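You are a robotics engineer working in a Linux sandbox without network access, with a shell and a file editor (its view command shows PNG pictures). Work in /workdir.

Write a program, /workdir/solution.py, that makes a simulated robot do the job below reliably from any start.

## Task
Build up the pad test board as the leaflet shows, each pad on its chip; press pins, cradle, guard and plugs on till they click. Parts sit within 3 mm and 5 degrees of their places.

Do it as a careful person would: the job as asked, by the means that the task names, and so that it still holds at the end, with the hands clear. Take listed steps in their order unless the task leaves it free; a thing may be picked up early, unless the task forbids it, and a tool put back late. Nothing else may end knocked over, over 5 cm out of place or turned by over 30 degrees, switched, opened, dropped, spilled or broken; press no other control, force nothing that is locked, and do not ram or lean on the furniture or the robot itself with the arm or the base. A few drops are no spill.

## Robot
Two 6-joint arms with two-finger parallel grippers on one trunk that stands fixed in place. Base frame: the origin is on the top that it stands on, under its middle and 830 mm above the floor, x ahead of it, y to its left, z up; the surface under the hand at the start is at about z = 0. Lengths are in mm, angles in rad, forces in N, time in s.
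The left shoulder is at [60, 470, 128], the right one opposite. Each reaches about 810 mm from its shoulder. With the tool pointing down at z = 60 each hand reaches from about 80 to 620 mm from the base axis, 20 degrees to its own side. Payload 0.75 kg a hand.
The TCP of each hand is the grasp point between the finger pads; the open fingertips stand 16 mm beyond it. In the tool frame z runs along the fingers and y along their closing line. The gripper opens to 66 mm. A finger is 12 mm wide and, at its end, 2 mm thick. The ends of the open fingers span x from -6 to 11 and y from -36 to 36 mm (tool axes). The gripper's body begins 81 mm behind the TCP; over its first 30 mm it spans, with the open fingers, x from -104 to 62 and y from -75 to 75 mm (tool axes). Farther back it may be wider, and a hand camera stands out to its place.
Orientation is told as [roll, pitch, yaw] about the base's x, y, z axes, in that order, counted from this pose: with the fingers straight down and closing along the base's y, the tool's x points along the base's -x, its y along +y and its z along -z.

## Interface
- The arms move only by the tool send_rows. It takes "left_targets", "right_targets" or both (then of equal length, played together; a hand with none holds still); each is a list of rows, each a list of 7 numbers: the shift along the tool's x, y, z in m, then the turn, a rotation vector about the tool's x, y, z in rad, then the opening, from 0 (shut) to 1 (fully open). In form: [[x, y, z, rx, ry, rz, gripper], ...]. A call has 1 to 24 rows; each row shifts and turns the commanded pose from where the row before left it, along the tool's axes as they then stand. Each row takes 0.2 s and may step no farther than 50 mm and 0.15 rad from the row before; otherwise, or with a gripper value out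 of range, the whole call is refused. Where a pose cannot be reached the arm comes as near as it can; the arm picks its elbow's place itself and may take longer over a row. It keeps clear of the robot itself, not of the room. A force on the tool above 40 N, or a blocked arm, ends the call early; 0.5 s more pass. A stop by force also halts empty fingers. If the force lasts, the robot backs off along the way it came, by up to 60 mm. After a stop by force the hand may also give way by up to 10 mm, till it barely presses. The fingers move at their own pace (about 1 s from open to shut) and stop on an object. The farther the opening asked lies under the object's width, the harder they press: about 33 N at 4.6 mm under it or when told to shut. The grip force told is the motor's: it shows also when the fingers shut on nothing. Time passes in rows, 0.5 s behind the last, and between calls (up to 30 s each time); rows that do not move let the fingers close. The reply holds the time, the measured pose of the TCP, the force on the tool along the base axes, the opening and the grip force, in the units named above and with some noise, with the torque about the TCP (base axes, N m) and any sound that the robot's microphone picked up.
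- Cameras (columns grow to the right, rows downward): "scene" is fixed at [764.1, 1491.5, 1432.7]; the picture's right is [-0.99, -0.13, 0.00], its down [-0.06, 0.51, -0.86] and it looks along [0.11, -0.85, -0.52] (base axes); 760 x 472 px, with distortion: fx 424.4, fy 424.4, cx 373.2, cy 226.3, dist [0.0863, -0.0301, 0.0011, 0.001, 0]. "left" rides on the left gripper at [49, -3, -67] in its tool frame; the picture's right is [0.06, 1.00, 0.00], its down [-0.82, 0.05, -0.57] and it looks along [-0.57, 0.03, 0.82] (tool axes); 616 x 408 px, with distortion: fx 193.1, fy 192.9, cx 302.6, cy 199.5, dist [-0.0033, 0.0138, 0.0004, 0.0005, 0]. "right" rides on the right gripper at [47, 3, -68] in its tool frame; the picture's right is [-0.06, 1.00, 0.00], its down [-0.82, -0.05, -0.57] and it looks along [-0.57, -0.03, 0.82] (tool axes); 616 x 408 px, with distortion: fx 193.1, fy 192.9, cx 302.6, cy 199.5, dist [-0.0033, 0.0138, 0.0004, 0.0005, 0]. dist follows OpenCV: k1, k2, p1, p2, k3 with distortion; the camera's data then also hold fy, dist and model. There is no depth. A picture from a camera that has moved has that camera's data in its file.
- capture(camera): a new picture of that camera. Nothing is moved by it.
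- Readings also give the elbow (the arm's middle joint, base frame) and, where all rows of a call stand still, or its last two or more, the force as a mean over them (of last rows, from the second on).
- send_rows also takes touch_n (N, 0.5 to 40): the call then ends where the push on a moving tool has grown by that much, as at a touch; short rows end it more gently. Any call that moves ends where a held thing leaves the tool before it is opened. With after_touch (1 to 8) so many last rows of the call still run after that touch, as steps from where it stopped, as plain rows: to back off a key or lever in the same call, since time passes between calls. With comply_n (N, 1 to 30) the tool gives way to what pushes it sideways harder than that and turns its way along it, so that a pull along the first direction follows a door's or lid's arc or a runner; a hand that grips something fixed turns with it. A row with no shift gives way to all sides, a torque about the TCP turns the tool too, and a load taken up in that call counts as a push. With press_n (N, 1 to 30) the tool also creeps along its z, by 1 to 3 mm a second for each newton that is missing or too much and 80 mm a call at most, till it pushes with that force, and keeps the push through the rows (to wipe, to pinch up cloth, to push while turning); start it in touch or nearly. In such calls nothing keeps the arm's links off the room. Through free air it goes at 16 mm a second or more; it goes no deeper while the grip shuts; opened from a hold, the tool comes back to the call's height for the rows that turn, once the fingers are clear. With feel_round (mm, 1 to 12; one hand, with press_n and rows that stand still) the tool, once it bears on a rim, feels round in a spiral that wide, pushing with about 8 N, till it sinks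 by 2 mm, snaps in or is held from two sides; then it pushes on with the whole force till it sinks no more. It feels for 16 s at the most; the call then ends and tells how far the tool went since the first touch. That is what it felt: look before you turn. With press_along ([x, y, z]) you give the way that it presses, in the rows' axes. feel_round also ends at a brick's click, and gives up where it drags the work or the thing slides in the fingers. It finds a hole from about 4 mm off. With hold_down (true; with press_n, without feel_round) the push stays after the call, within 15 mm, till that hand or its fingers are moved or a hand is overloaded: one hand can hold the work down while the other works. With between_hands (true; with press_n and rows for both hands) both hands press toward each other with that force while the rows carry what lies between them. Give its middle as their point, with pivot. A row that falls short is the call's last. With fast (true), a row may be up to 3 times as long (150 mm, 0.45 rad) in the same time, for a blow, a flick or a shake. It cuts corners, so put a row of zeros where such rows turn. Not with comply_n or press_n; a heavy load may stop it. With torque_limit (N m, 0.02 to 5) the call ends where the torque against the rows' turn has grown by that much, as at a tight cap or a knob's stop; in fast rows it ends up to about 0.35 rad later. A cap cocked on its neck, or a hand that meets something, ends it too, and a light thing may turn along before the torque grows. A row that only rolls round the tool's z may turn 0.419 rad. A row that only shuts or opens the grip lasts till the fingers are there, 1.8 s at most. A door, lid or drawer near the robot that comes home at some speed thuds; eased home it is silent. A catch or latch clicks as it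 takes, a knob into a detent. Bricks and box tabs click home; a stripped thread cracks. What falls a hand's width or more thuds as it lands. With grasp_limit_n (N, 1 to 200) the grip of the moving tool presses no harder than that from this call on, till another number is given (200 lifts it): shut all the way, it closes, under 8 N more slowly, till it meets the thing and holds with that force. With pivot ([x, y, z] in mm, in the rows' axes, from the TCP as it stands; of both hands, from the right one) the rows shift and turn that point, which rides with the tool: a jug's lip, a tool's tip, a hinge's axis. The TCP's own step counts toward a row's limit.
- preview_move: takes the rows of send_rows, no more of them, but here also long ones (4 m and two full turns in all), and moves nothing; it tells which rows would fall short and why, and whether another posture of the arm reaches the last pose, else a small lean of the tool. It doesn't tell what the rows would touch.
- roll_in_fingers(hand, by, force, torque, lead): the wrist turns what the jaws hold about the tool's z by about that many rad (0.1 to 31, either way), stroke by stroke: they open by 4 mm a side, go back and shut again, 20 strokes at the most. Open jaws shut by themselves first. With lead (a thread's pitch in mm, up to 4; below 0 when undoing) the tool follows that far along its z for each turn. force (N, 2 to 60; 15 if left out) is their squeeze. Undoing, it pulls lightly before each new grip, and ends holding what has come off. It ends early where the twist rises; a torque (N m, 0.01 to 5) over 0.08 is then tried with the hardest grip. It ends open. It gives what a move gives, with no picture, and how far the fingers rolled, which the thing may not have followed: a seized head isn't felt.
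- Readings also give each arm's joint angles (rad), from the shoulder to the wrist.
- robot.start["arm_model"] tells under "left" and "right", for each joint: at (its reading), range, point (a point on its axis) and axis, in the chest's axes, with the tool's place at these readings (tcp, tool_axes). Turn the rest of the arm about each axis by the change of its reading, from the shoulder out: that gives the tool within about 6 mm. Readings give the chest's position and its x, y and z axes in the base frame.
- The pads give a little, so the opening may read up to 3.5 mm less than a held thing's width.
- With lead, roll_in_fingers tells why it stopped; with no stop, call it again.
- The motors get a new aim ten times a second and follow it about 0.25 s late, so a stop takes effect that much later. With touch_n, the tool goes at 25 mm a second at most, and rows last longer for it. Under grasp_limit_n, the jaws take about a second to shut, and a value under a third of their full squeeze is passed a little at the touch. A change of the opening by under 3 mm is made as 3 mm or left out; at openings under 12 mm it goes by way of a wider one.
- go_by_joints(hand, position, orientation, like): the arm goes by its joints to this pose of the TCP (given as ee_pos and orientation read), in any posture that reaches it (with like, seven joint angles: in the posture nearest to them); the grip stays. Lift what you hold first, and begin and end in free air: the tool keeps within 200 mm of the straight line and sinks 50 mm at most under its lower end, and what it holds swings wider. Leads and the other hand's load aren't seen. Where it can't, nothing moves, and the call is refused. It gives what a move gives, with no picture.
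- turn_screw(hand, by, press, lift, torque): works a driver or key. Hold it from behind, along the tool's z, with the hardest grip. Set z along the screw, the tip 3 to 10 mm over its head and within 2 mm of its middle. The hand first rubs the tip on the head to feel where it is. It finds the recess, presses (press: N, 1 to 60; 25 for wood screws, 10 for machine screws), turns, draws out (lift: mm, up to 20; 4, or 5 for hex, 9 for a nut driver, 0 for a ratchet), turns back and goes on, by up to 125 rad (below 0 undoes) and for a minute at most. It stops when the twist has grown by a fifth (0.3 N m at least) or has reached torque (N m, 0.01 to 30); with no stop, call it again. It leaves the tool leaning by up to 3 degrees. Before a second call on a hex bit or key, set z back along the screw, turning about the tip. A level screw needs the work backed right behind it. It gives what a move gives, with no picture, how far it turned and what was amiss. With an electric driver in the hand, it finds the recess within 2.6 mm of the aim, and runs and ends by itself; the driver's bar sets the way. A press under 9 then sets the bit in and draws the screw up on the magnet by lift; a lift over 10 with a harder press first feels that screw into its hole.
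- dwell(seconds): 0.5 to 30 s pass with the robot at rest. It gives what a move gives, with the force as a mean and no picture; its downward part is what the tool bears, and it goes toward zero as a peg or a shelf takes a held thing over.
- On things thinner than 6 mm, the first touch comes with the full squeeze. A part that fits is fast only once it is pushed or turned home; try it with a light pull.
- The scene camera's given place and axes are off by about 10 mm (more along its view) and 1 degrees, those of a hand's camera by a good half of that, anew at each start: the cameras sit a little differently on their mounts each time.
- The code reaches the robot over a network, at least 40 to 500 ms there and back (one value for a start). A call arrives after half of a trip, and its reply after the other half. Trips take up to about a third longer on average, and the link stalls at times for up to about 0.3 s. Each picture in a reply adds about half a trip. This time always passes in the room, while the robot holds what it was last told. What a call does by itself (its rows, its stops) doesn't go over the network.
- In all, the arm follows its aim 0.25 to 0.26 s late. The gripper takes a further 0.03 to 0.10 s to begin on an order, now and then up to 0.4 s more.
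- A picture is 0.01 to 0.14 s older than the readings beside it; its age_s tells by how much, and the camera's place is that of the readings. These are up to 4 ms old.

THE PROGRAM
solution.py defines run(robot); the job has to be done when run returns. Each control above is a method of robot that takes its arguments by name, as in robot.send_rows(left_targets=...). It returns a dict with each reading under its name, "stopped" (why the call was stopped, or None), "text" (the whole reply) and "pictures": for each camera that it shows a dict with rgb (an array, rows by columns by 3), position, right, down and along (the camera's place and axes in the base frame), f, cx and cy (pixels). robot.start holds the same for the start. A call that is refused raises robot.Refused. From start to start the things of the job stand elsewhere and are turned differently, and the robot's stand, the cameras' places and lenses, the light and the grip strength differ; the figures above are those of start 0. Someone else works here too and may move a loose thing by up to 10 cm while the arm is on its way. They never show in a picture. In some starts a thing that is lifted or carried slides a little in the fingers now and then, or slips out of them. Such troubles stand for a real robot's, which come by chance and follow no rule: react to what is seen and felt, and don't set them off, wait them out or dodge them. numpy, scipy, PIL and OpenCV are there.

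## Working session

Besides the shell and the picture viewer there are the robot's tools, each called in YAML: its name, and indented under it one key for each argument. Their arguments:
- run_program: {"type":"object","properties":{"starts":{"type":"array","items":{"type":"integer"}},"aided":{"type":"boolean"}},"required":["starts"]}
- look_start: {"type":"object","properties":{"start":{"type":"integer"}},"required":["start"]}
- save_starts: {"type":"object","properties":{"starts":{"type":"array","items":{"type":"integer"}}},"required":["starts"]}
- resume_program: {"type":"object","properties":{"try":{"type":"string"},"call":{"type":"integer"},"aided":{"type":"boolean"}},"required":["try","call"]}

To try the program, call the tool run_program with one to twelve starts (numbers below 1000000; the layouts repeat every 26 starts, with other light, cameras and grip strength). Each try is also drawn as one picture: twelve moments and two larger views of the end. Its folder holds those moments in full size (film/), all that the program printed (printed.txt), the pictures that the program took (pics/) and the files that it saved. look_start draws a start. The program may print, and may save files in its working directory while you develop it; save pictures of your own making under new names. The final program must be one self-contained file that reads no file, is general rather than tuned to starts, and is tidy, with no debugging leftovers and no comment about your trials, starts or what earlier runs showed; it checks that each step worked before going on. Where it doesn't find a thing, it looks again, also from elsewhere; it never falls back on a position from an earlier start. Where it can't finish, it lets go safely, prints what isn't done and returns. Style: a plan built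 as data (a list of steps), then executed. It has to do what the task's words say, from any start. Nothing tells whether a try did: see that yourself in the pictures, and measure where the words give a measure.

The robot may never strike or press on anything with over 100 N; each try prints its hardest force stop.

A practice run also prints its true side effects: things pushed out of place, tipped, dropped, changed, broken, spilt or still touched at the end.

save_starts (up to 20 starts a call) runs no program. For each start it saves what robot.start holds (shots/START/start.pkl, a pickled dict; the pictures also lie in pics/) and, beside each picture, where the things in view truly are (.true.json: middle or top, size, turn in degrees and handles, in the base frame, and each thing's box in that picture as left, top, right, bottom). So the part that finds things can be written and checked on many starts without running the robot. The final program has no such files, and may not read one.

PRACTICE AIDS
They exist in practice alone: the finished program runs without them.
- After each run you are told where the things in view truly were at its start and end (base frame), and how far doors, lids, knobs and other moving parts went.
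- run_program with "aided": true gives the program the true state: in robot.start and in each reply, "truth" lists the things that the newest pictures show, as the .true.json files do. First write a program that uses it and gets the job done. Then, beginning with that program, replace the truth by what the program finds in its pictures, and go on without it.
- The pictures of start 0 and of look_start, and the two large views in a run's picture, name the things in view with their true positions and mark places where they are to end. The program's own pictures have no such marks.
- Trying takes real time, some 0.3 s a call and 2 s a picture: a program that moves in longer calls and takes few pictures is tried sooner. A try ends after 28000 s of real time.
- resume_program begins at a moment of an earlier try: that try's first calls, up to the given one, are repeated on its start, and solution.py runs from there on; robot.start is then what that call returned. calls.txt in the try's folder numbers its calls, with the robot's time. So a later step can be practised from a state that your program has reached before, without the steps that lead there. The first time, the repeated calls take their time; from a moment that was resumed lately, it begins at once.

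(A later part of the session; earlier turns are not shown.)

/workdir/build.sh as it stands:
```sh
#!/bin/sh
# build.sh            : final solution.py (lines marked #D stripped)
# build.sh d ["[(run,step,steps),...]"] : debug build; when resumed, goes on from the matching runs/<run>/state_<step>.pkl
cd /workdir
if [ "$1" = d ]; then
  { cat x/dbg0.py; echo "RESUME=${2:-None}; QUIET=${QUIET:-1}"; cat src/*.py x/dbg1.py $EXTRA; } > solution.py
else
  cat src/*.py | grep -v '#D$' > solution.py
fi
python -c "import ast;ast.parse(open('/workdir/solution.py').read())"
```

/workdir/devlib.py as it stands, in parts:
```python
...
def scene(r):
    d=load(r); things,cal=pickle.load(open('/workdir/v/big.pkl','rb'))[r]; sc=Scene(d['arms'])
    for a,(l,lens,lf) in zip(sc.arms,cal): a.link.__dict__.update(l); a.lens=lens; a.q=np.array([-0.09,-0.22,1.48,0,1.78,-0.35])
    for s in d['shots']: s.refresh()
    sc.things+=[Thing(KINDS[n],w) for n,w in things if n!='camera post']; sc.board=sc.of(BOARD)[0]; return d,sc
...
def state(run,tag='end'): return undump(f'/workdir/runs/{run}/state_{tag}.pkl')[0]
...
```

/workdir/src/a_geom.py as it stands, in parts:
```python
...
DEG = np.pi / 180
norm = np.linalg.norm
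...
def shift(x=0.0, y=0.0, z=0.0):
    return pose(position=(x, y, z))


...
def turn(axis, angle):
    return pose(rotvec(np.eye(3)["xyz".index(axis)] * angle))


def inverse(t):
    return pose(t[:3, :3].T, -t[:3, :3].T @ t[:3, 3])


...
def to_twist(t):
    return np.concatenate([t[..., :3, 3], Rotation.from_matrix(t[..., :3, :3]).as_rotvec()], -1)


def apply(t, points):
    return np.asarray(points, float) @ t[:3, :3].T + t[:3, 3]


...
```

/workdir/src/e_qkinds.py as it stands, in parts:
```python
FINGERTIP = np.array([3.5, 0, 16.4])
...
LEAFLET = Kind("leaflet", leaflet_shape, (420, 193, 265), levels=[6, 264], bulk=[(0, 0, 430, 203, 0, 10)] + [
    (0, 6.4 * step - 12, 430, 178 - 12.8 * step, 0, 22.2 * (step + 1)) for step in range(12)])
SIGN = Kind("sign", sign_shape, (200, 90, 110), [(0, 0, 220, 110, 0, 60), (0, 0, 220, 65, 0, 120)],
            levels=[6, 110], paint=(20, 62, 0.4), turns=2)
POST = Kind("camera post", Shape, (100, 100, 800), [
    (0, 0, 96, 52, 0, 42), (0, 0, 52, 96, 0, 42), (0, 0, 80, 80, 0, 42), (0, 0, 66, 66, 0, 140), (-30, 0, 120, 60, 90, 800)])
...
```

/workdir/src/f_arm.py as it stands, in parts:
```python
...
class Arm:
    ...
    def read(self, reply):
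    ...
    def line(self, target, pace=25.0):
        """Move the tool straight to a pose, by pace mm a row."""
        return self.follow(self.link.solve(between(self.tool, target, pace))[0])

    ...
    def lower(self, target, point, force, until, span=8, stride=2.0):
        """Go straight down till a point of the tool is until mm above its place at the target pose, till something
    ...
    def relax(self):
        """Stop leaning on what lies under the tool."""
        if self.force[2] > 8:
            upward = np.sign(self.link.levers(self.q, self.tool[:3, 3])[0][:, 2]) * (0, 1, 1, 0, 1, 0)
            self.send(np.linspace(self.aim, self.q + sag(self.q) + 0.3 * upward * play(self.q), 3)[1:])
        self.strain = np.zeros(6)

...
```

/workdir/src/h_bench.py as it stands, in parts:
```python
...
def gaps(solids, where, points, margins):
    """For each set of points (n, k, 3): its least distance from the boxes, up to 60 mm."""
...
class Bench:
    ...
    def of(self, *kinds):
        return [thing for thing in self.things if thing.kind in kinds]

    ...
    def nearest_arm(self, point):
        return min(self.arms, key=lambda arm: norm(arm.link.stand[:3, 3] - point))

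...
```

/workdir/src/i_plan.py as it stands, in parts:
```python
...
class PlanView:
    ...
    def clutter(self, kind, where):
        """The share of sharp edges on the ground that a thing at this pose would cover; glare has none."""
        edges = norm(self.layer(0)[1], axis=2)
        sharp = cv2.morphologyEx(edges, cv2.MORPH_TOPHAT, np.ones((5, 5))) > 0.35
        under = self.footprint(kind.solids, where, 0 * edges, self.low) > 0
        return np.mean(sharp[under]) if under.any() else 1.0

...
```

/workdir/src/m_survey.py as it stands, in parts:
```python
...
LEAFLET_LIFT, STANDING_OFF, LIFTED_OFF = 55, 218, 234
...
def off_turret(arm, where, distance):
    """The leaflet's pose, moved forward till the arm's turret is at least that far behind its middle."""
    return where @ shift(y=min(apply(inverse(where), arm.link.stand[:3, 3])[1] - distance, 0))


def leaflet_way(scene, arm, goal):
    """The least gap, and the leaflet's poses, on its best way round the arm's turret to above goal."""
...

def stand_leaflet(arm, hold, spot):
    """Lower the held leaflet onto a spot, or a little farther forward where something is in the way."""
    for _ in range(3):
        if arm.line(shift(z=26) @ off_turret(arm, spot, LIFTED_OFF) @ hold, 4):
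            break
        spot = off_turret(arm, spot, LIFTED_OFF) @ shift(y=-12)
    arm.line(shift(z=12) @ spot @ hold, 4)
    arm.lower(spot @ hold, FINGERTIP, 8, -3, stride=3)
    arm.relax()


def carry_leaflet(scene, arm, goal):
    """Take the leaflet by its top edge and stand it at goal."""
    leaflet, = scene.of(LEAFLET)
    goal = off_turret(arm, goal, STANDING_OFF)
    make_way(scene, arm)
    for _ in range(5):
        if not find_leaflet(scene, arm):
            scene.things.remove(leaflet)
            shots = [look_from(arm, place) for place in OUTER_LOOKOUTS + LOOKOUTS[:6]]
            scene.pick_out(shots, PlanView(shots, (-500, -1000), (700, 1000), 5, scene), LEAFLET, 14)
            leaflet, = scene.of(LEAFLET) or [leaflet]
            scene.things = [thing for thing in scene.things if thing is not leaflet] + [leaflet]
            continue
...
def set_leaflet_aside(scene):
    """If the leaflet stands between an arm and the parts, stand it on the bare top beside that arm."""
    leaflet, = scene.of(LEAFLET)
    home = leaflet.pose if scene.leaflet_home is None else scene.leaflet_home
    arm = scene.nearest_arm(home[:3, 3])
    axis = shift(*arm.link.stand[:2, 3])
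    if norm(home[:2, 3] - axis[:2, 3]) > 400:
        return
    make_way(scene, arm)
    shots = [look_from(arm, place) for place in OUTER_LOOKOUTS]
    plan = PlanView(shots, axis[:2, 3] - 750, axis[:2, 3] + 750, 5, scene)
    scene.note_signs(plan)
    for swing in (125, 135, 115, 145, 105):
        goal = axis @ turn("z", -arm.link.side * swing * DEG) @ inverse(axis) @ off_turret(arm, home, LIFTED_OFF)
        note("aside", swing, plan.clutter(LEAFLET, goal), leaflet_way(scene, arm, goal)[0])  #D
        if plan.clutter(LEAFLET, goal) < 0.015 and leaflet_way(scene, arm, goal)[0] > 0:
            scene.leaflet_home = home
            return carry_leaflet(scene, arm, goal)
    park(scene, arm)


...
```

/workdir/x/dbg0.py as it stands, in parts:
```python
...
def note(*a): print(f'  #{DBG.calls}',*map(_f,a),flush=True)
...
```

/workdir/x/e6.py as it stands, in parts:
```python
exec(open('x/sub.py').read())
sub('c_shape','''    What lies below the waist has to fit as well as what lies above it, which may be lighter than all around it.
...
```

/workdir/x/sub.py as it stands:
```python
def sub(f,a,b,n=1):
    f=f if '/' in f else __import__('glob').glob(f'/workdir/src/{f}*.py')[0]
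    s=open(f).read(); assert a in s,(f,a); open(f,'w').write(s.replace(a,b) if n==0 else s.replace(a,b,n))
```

```bash
cd /workdir && cat src/o_mount.py
```

```text
# ---------------------------------------------------------------- picking up and setting down

def lose(scene, thing, reason):
    scene.things = [each for each in scene.things if each is not thing]
    scene.last_seen = thing.centre
    raise Setback(f"the {thing.kind.name} {reason}")


def spot_again(scene, shots, thing):
    """The merit and the pose of what the pictures show of a part near its last place."""
    kind = thing.kind
    found = [each for each in scene.recognise(shots, kind, thing.centre, 15, [thing])
             if not scene.taken(kind, each[1], [thing])] or [(0.0, thing.pose)]
    keep(shots, kind, found[0][1])  #D
    note("approach", kind.name, np.array([each[0] for each in found]))  #D
    near = [each for each in found if each[0] >= 0.7 * found[0][0]]
    return min(near, key=lambda each: norm(apply(each[1], kind.head) - apply(thing.pose, kind.head)))


def approach(scene, thing, move):
    """Bring the open hand to just before a grasp, and look whether the part is there."""
    arm, kind = move.arm, thing.kind
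    make_way(scene, arm)
    grasp = arm.link.forward(move.pick)
    back = 35 + max(kind.size) / 4
    for up, behind in ((10, back), (30, back), (50, back), (50, 20), (60, 0), (35, 0)):
        q, reach = arm.link.solve(shift(z=up) @ grasp @ shift(z=-behind))
        if within_reach(q, reach) and scene.room(arm, q, OPEN).min() > 4:
            break
    open_hand(arm)
    go(scene, arm, q)
    shots = look_aside(scene, arm)
    arm.follow([q])
    shots.append(arm.look())
    scene.unsure |= not scene.see_trays(shots)
    merit, where = spot_again(scene, shots, thing)
    if merit < LIKELY + 0.08 * kind.round and (steep := look_closely(scene, arm, kind, thing.centre)):
        merit, where = max((merit, where), spot_again(scene, steep, thing), key=lambda pair: pair[0])
        fit = scene.fit_part(shots, kind, where)
        note("  refit", fit.score, apply(fit.pose, kind.head) - apply(where, kind.head))  #D
        where = fit.pose if fit.score > 0.5 else where
        go(scene, arm, q)
    if merit < 0.75 * LIKELY * scene.rigour:
        lose(scene, thing, "isn't where it was")
    thing.pose = where
    check_truth(thing)  #D


def prepare(scene, things, seat):
    """Go up to whichever of the things is easiest to bring to the seat; gives it and what to do with it."""
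    for arm in scene.arms:
        park(scene, arm)
    options = []
    for thing in sorted(things, key=lambda each: min(square_picks(scene, arm, each, each.pose).costs.min() for arm in scene.arms)):
        options.append((thing, choose_move(scene, thing, seat, limit=min((move.cost for _, move in options), default=np.inf))))
    thing, move = min(options, key=lambda pair: pair[1].cost)
    for _ in range(3):
        note("move", thing.kind.name, type(move).__name__, move.arm.name, move.cost, move.goal is seat)  #D
        if np.isinf(move.cost):
            scene.snags = []
            lose(scene, thing, "can't be grasped")
        approach(scene, thing, move)
        planned, move = move, choose_move(scene, thing, seat, move)
        if move.cost < planned.cost + 2 * DETOUR and np.abs(move.pick - planned.pick).max() < 0.55:
            note("then", type(move).__name__, move.cost, move.goal is seat)  #D
            return thing, move
        if move.cost > planned.cost + 2 * DETOUR:
            move = choose_move(scene, thing, seat)
    raise Setback(f"the {thing.kind.name} doesn't show clearly")


def come_down(scene, thing, arm, q, opening):
    """Set the fingers down at a posture beside a part; gives the tool's pose there."""
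    target = arm.link.forward(q)
    arm.grip(opening)
    arm.line(shift(z=min(thing.kind.size[2], 30) / 2 + 20) @ target, 10)
    arm.settle(target, FINGERTIP, across=0.8, tries=14)
    arm.relax()
    left = arm.error(target, FINGERTIP)[2]
    note("at", left, apply(inverse(target) @ arm.tool, FINGERTIP) - FINGERTIP, np.arccos(-target[2, 2]) / DEG, opening, arm.force)  #D
    if left > 5.5 + scene.wariness(apply(target, FINGERTIP)):
        back_off(scene, arm, q)
        raise Setback(f"the fingers catch on something beside the {thing.kind.name}")
    return target


def back_off(scene, arm, q):
    """Rise from a grasp that has failed, and prefer other ways from now on."""
    arm.failures.append(q)
    scene.snags.append(apply(arm.link.forward(q), FINGERTIP))
    arm.line(shift(z=40) @ arm.tool, 10)


def nudge(scene, thing, push):
    """Push a part along with shut fingers."""
    arm = push.arm
    start = come_down(scene, thing, arm, push.pick, 0)
    for target in between(start, shift(*push.way) @ start, 6):
        if not arm.creep(target, FINGERTIP, 8, 0.6, 0) or norm(arm.error(target, FINGERTIP)) > 14:
            break
    note("nudged", arm.error(shift(*push.way) @ start, FINGERTIP), arm.force)  #D
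    arm.line(shift(*-4 * unit(push.way[:2]), 40) @ arm.tool, 8)
    thing.pose = push.goal


def take(scene, thing, move, seat):
    arm, kind = move.arm, thing.kind
    grasp = come_down(scene, thing, arm, move.pick, move.opening)
    arm.grip(0, grasp_limit_n=kind.squeeze)
    note("shut", arm.opening)  #D
    least, most = kind.width - 4, kind.width + 1.1
    if move.goal is not seat:
        least, most = 1.5 if kind.round else least, most + 2
    if not least < arm.opening < most:
        arm.grip(max(move.opening, arm.opening + 4))
        scene.misses.append(apply(thing.pose, kind.head))
        back_off(scene, arm, move.pick)
        lose(scene, thing, "isn't between the fingers")
    scene.things.remove(thing)
    scene.handled[kind] = inverse(scene.board.pose) @ seat
    arm.load = Thing(kind, shift(*(inverse(arm.tool) @ grasp)[:3, 3] * (1, 0, 1)) @ inverse(move.hold))
    arm.load.seat, arm.load.girth = arm.load.pose, arm.opening
    arm.line(shift(z=20) @ grasp, 5)
    if not arm.has_load:
        back_off(scene, arm, move.pick)
    check_load(scene, arm)


def check_load(scene, arm):
    """Make sure that the hand still has its part."""
    load = arm.load
    if not arm.has_load:
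        arm.load, scene.last_seen = None, apply(arm.tool, FINGERTIP)
        raise Setback(f"the {load.kind.name} slipped out of the fingers")


def see_load(scene, arm, shots):
    """See how the part lies in the fingers: as it was grasped, unless it has clearly slid."""
    check_load(scene, arm)
    load, kind, views = arm.load, arm.load.kind, [shot.seen_in(shot.tool) for shot in shots]
    near, far = ((spread((2.5, 0.12, 1.5), (0.2, 4, 0.01)), spread((3, 0.12, 4), (0.2, 8, 0.01))) if kind.round else
                 (spread((0.8, 0.3, 0.8), (0.6, 0.4, 0.7)), spread((2.5, 0.3, 5), (1, 3, 1))))
    fit = best_fit(views, kind, [load.seat], near, scene.rng, 2, 6)
    guesses = [load.pose] + [load.seat @ shift(z=-drop) for drop in range(-5 * kind.round, min(kind.size), 5)]
    slid = best_fit(views, kind, guesses, far, scene.rng, 2, 20, max(fit.score, 0.6))
    note("held", fit.score, slid.score, fit.count, to_twist(inverse(load.seat) @ fit.pose) / spread(1, 1), to_twist(inverse(load.seat) @ slid.pose) / spread(1, 1))  #D
    fit = slid if slid.score > fit.score + (0.15 if kind.size[2] > 10 else 0.3) else fit
    keep(views, load.kind, fit.pose, load.seat)  #D
    load.shows = fit.score > (0.4 if kind.round else 0.3)
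    if load.shows:
        load.pose = weigh_depth(arm, fit.pose)
        note("  taken", "SLID" * (fit is slid), to_twist(inverse(load.seat) @ load.pose) / spread(1, 1))  #D


def weigh_depth(arm, seen):
    """The camera tells poorly how far off a small part is: weigh that against the grasp, which counts the less
    the more the two disagree."""
    kind, back = arm.load.kind, inverse(seen)
    point = np.zeros(3) if kind.round else kind.head
    line, slide = unit(apply(back, arm.lens[:3, 3]) - point), point - apply(back @ arm.load.seat, point)
    doubt = np.diag(np.square((0.8, 0.3, 1.5) if kind.round else (0.7, 0.3, 3)))
    blur = 0.02 * np.eye(3) + np.outer(line, line) * np.square(min(800 / kind.width ** 2, 1.4))
    doubt *= max(slide @ np.linalg.solve(doubt + blur, slide) / 4, 1) ** kind.round
    return seen @ shift(*doubt @ np.linalg.solve(doubt + blur, slide) - slide)


def leaving(scene, arm, where, slack, near=None):
    """The best way for the hand to leave its part at a pose, or at one that is as good."""
    load, arm.load = arm.load, None
    best = hold_costs(scene, arm, load.kind, where, [inverse(load.pose)], load.girth + 6, (), slack, near)
    arm.load = load
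    return best.costs[0], arm.link.forward(best.postures[0]) @ load.pose


def placing(scene, arm, where, near=None):
    cost, where = leaving(scene, arm, where, 4, near)
    if np.isinf(cost):
        raise Setback(f"the {arm.load.kind.name} is held awkwardly")
    return where


def release(scene, arm, where):
    """Let go of the part, which now lies at this pose, and draw the hand up and back."""
    thing = Thing(arm.load.kind, where)
    arm.relax()
    arm.grip(arm.opening + 7, grasp_limit_n=200)
    arm.load = None
    scene.things.append(thing)
    arm.line(shift(z=22) @ arm.tool, 5)
    return thing


def set_down(scene, arm, spot):
    """Lay down what the hand holds at a free spot."""
    spot = placing(scene, arm, spot)
    target = spot @ inverse(arm.load.pose)
    go(scene, arm, arm.link.solve(shift(z=15) @ target)[0])
    check_load(scene, arm)
    arm.settle(shift(z=4) @ target, FINGERTIP, across=2, tries=3)
    arm.lower(target, FINGERTIP, 9, -1)
    check_load(scene, arm)
    release(scene, arm, spot)


def put_by(scene, arm):
    """Lay down what the hand holds at the best free spot, if need be just as it hangs."""
    kind = arm.load.kind
    hanging = pose(DOWNWARD) @ arm.load.pose
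    hanging = shift(*-apply(hanging, kind.middle)[:2], -min(apply(hanging, kind.skin)[:, 2].min(), -FINGERTIP[2])) @ hanging
    for attitude in (kind.rests[0], hanging):
        spots = [spot @ inverse(kind.rests[0]) @ attitude for spot in free_spots(scene, arm.load)[:80]]
        costs = [leaving(scene, arm, spot, 2)[0] + norm(spot[:3, 3] - scene.board.centre) / 200 for spot in spots]
        if np.isfinite(costs).any():
            return set_down(scene, arm, spots[np.argmin(costs)])
    raise Setback(f"there is no free spot for the {kind.name}")


# ---------------------------------------------------------------- mounting parts

# Where to try a part when it doesn't go in, in mm along and across the camera's view from where its place seems to be.
TRIALS = sorted(((1.4 * along + 0.7 * (across % 2), 1.2 * across) for along in range(-4, 5) for across in range(-2, 3)),
                key=lambda offset: np.hypot(offset[0] / 1.6, offset[1]))[:17]


def see_board(scene, arm, shots):
    """Note where the pictures put the board with all that is mounted on it; True if they show it."""
    for shot in scene.screen(shots, scene.board, *scene.mounted):
        shot.blockers += [(arm.load.kind.shape, shot.tool @ arm.load.pose)] if arm.load else []
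    fit = best_fit(shots, scene.assembly, [scene.board.pose], spread(2, 0.6), scene.rng, 2, 8, 0.55)
    note("board", fit.score, fit.count, to_twist(inverse(scene.board.pose) @ fit.pose) / spread(1, 1))  #D
    if fit.score > 0.42 and fit.count > 60:
        scene.place_board(fit.pose)
    return fit.score > 0.42


def see_seat(scene, arm, part, seat, shots):
    """The pose of a seat, given in the board's frame, by the pictures."""
    if not see_board(scene, arm, shots):
        scene.unsure = True
        raise Setback("the board isn't where it was")
    for host in scene.of(part.host):
        fit = fit_shape(shots, host.kind.shape, host.pose, spread(0.6, 0.4), (2.5, 2, 1.5))
        note("host", fit.score, fit.count, to_twist(inverse(host.pose) @ fit.pose) / spread(1, 1))  #D
        return fit.pose @ inverse(host.seat) @ seat
    return scene.board.pose @ seat


def level_axes(tool):
    """Level axes ahead of the hand's camera and along the fingers' closing line, and the upright one."""
    across = unit(tool[:3, 1] * (1, 1, 0))
    return np.c_[np.cross(across, UP), across, UP]


def seat_for(scene, part, where):
    """The part's seat in the board's frame, turned as nearly like that pose as it may be."""
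    yaw = heading(inverse(scene.board.pose) @ where)
    return flat(*part.seat, yaw if part.kind.round else np.round(yaw / (np.pi / 2)) * np.pi / 2)


def hover_over(scene, arm, part):
    """Bring the held part over its seat and see how both lie; gives the pose that the part is to take."""
    def hover():
        return arm.link.solve(shift(z=part.entry + 18) @ place @ inverse(arm.load.pose))[0]

    place = placing(scene, arm, scene.board.pose @ shift(*part.seat))
    for _ in range(3):
        go(scene, arm, at_height(arm.link, hover(), arm.link.forward(hover())[2, 3] + 20))
        shots = look_aside(scene, arm, 30 + part.kind.width / 2) or [arm.look()]
        see_load(scene, arm, shots)
        place = placing(scene, arm, place, hover())
        go(scene, arm, hover())
        shots.append(arm.look())
        see_load(scene, arm, shots)
        place = placing(scene, arm, see_seat(scene, arm, part, seat_for(scene, part, place), shots), arm.q)
        if np.abs(hover() - arm.q).max() < 0.3:
            return place
    raise Setback(f"the {part.kind.name} is held awkwardly")


def line_up(scene, arm, part, place, above, across):
    """Hold the part still, that far above its guides and within across mm of its line."""
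    start, point = shift(z=part.entry + above) @ place @ inverse(arm.load.pose), arm.load.pose[:3, 3]
    arm.settle(start, point, part.kind.size[0] / 2, across, 14)
    note("over", arm.error(start, point))  #D
    check_load(scene, arm)
    if norm(arm.error(start, point)[:2]) > 2.5 or arm.error(start, point)[2] > 5:
        raise Setback(f"the {part.kind.name} can't be held over its place")


def guide_in(scene, arm, part, place, offsets):
    """Try the part at these offsets from its place; gives where it went in, or None."""
    for offset in offsets:
        trial = shift(*level_axes(arm.tool)[:, :2] @ offset) @ place
        line_up(scene, arm, part, trial, 5, 1)
        line_up(scene, arm, part, trial, 1.3, 0.35)
        target, point = trial @ inverse(arm.load.pose), arm.load.pose[:3, 3]
        left = part.entry and arm.lower(target, point, 11, -0.5, part.kind.size[0] / 2)
        note("in", np.array(offset), left, arm.error(target, point))  #D
        if not part.entry or left < part.entry - 3.5:
            return trial
        arm.relax()
        check_load(scene, arm)
        arm.line(shift(z=part.entry + 9) @ target, 5)


def push_home(arm, part, target, point):
    """Push down firmly till the part clicks; gives the height that is left."""
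    clicks = arm.clicks
    for _ in range(3):
        left = arm.lower(target, point, 37, -6, part.kind.size[0] / 2, 1.0)
        note("pushed", left, arm.clicks - clicks, arm.force, arm.error(target, point))  #D
        arm.relax()
        if arm.clicks > clicks:
            break
    return left


def put_in(scene, arm, part):
    """Bring the held part over its seat, guide it in, push it home if it is to click, and let go."""
    clicks = arm.clicks
    for offsets in (TRIALS[:1], TRIALS[:3], TRIALS[:7], TRIALS):
        if (place := guide_in(scene, arm, part, hover_over(scene, arm, part), offsets)) is not None:
            if part.clicks and arm.clicks == clicks:
                push_home(arm, part, place @ inverse(arm.load.pose), arm.load.pose[:3, 3])
            return release(scene, arm, place)
        if len(offsets) > 1 and not arm.load.shows:
            break
    raise Setback(f"the {part.kind.name} doesn't go in")


def press_on(scene, arm, part, thing):
    """Press a part that stands in its guides home with the fingertips; gives the height that is left."""
    kind, holds = thing.kind, presses(thing.kind.size[2])
    home = flat(*thing.pose[:2, 3], apply(scene.board.pose, part.seat)[2], heading(thing.pose))
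    opening = 0 if kind.round else kind.width - 10
    picks = hold_costs(scene, arm, kind, home, [hold.pose for hold in holds], opening, [thing], 4)
    move = cheapest(arm, picks, [hold.cost for hold in holds], home)
    if np.isinf(move.cost):
        return np.inf
    target = arm.link.forward(move.pick)
    go(scene, arm, arm.link.solve(shift(z=part.entry + 22) @ target)[0])
    arm.grip(opening)
    arm.settle(shift(z=part.entry + 2) @ target, FINGERTIP, across=0.8)
    arm.lower(target, FINGERTIP, 11, 2)
    left = push_home(arm, part, target, FINGERTIP)
    arm.line(shift(z=35) @ arm.tool, 8)
    return left


def see_mounted(scene, arm, part, thing):
    """Draw the hand back and see how the part lies; gives how far it is off its seat, sideways (mm) and in all
    as a share of what may be."""
    for step in (shift(z=25) @ arm.tool @ shift(z=-25), shift(z=25) @ arm.tool):
        q, reach = arm.link.solve(step)
        if within_reach(q, reach) and scene.room(arm, q, OPEN).min() > 3:
            arm.follow([q])
            break
    arm.grip(OPEN)
    shots, seat = [arm.look()] + look_aside(scene, arm), seat_for(scene, part, thing.pose)
    scene.unsure |= not see_board(scene, arm, shots)
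    seat, raised = scene.board.pose @ seat, 1.5 if part.entry else 0.05
    sigma = spread((1.5, 1.5, raised), (raised, raised, 0.01 if thing.kind.round else 2))
    fit = best_fit(scene.screen(shots, thing), thing.kind, [seat], sigma, scene.rng, 3, 10, 0.6)
    keep(shots, thing.kind, fit.pose)  #D
    note("mounted", fit.score, likeness(shots, thing.kind, fit.pose), fit.count, to_twist(inverse(seat) @ fit.pose) / spread(1, 1))  #D
    if fit.score * likeness(shots, thing.kind, fit.pose) < 0.3:
        return np.inf, np.inf
    thing.pose, error = fit.pose, to_twist(inverse(seat) @ fit.pose)
    return norm(error[:2]), max(norm(error[:2]) / 2.2, np.abs(error / spread(2.5, (5, 5, 3.5))).max())


def fetch(scene, part):
    """Get a part into a hand so that it can be mounted, if need be by way of another spot; gives the arm."""
    for _ in range(5):
        seat = scene.board.pose @ shift(*part.seat)
        thing, move = prepare(scene, find(scene, part.kind), seat)
        if isinstance(move, Push):
            nudge(scene, thing, move)
            continue
        take(scene, thing, move, seat)
        if move.goal is seat:
            return move.arm
        set_down(scene, move.arm, move.goal)
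    raise Setback(f"the {part.kind.name} can't be brought to its place")


def mount(scene, part):
    """Fetch a part, mount it on the board and make sure that it sits there."""
    arm = fetch(scene, part)
    clicks = arm.clicks
    thing = put_in(scene, arm, part)
    sideways, misfit = see_mounted(scene, arm, part, thing)
    seated = misfit < 1
    if part.clicks and arm.clicks == clicks:
        seated = sideways < 3.5 and press_on(scene, arm, part, thing) < 1 and sideways < 2
    if not seated and arm.clicks == clicks:
        raise Setback(f"the {part.kind.name} doesn't sit right")
    scene.add_mounted(thing, shift(*part.seat))
```

```bash
cd /workdir && cp -r src old/src_1400 && cat > /tmp/e1.py <<'EOF'
exec(open('x/sub.py').read())
sub('m_survey','''def stand_leaflet(arm, hold, spot):
    """Lower the held leaflet onto a spot, or a little farther forward where something is in the way."""
    for _ in range(3):
        if arm.line(shift(z=26) @ off_turret(arm, spot, LIFTED_OFF) @ hold, 4):
            break
        spot = off_turret(arm, spot, LIFTED_OFF) @ shift(y=-12)
    arm.line(shift(z=12) @ spot @ hold, 4)
    arm.lower(spot @ hold, FINGERTIP, 8, -3, stride=3)
    arm.relax()
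''','''def stand_leaflet(arm, hold, spot):
    """Lower the held leaflet onto a spot, or a little farther forward where something is in the way."""
    for _ in range(3):
        if (arm.line(shift(z=26) @ off_turret(arm, spot, LIFTED_OFF) @ hold, 4)
                and arm.line(shift(z=12) @ spot @ hold, 4)):
            break
        spot = off_turret(arm, spot, LIFTED_OFF) @ shift(y=-12)
    arm.lower(spot @ hold, FINGERTIP, 8, -3, stride=3)
    arm.relax()


def clear_of_post(scene, arm, goal):
    """A pose for the leaflet that is hardly off goal, and keeps off the arm's turret and off what stands near."""
    def merit(offset):
        skin = apply(off_turret(arm, goal @ shift(*offset), STANDING_OFF), LEAFLET.skin)
        gap = min(gaps(thing.kind.solids, thing.pose, skin[None], np.zeros(len(skin))).min(initial=25)
                  for thing in scene.of(POST, SIGN))
        return gap - 0.3 * norm(offset)

    return off_turret(arm, goal @ shift(*max(itertools.product((0, -12, 12), (0, -10)), key=merit)), STANDING_OFF)
''')
sub('m_survey','''    goal = off_turret(arm, goal, STANDING_OFF)
    make_way''','''    goal = clear_of_post(scene, arm, goal)
    make_way''')
sub('m_survey','''    for swing in (125, 135, 115, 145, 105):
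        goal = axis @ turn("z", -arm.link.side * swing * DEG) @ inverse(axis) @ off_turret(arm, home, LIFTED_OFF)
        note("aside", swing, plan.clutter(LEAFLET, goal), leaflet_way(scene, arm, goal)[0])  #D
        if plan.clutter(LEAFLET, goal) < 0.015 and leaflet_way(scene, arm, goal)[0] > 0:''','''    for clutter, swing in itertools.product((0.015, 0.04), (125, 135, 115, 145, 105)):
        goal = axis @ turn("z", -arm.link.side * swing * DEG) @ inverse(axis) @ off_turret(arm, home, LIFTED_OFF)
        note("aside", swing, plan.clutter(LEAFLET, goal), leaflet_way(scene, arm, goal)[0])  #D
        if plan.clutter(LEAFLET, goal) < clutter and leaflet_way(scene, arm, goal)[0] > 0:''')
EOF
python /tmp/e1.py; grep -n "def gaps" -A14 src/*.py; ./build.sh d
cat > /tmp/t1.py <<'EOF'
import sys; sys.path.insert(0,'/workdir')
from devlib import *
for r in ['059_start2624','059_start2600','059_start2605','059_start2621']:
    try: sc=state(r,'3')
    except Exception as e: print(r,e); continue
    sc=sc if not isinstance(sc,(tuple,list)) else sc[0]
    if sc.leaflet_home is None: print(r,'none'); continue
    arm=sc.nearest_arm(sc.leaflet_home[:3,3])
    g=clear_of_post(sc,arm,sc.leaflet_home)
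    print(r,np.round(to_twist(inverse(sc.leaflet_home)@g),1), leaflet_way(sc,arm,g)[0], [min(gaps(t.kind.solids,t.pose,apply(w,LEAFLET.skin)[None],np.zeros(len(LEAFLET.skin))).min() for t in sc.of(POST,SIGN)) for w in (sc.leaflet_home,g)])
EOF
python /tmp/t1.py
```

```text
src/h_bench.py:72:def gaps(solids, where, points, margins):
src/h_bench.py-73-    """For each set of points (n, k, 3): its least distance from the boxes, up to 60 mm."""
src/h_bench.py-74-    low, high = solids[:, 0].min(0), solids[:, 1].max(0)
src/h_bench.py-75-    squares = np.square(points - apply(where, (low + high) / 2)).sum(-1)
src/h_bench.py-76-    rows, columns = np.nonzero(squares < np.square(norm(high - low) / 2 + margins + 60))
src/h_bench.py-77-    local = apply(inverse(where), points[rows, columns])[:, None]
src/h_bench.py-78-    outside = np.maximum(solids[:, 0] - local, local - solids[:, 1])
src/h_bench.py-79-    distance = norm(np.maximum(outside, 0), axis=2) + np.minimum(outside.max(2), 0)
src/h_bench.py-80-    least = np.full(len(points), 60.0)
src/h_bench.py-81-    np.minimum.at(least, rows, distance.min(1) - margins[columns])
src/h_bench.py-82-    return least
src/h_bench.py-83-
src/h_bench.py-84-
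src/h_bench.py-85-class Bench:
src/h_bench.py-86-    """All that is known to stand on the bench, the places where grasps have failed, and ways to pass it."""
059_start2624 [12.  0.  0.  0.  0.  0.] 25.0 [np.float64(11.700328770802905), np.float64(23.574173782632148)]
059_start2600 [0. 0. 0. 0. 0. 0.] 25.0 [np.float64(49.56579900675046), np.float64(49.56579900675046)]
059_start2605 [0. 0. 0. 0. 0. 0.] 25.0 [np.float64(60.0), np.float64(60.0)]
059_start2621 [0. 0. 0. 0. 0. 0.] 25.0 [np.float64(60.0), np.float64(60.0)]
```

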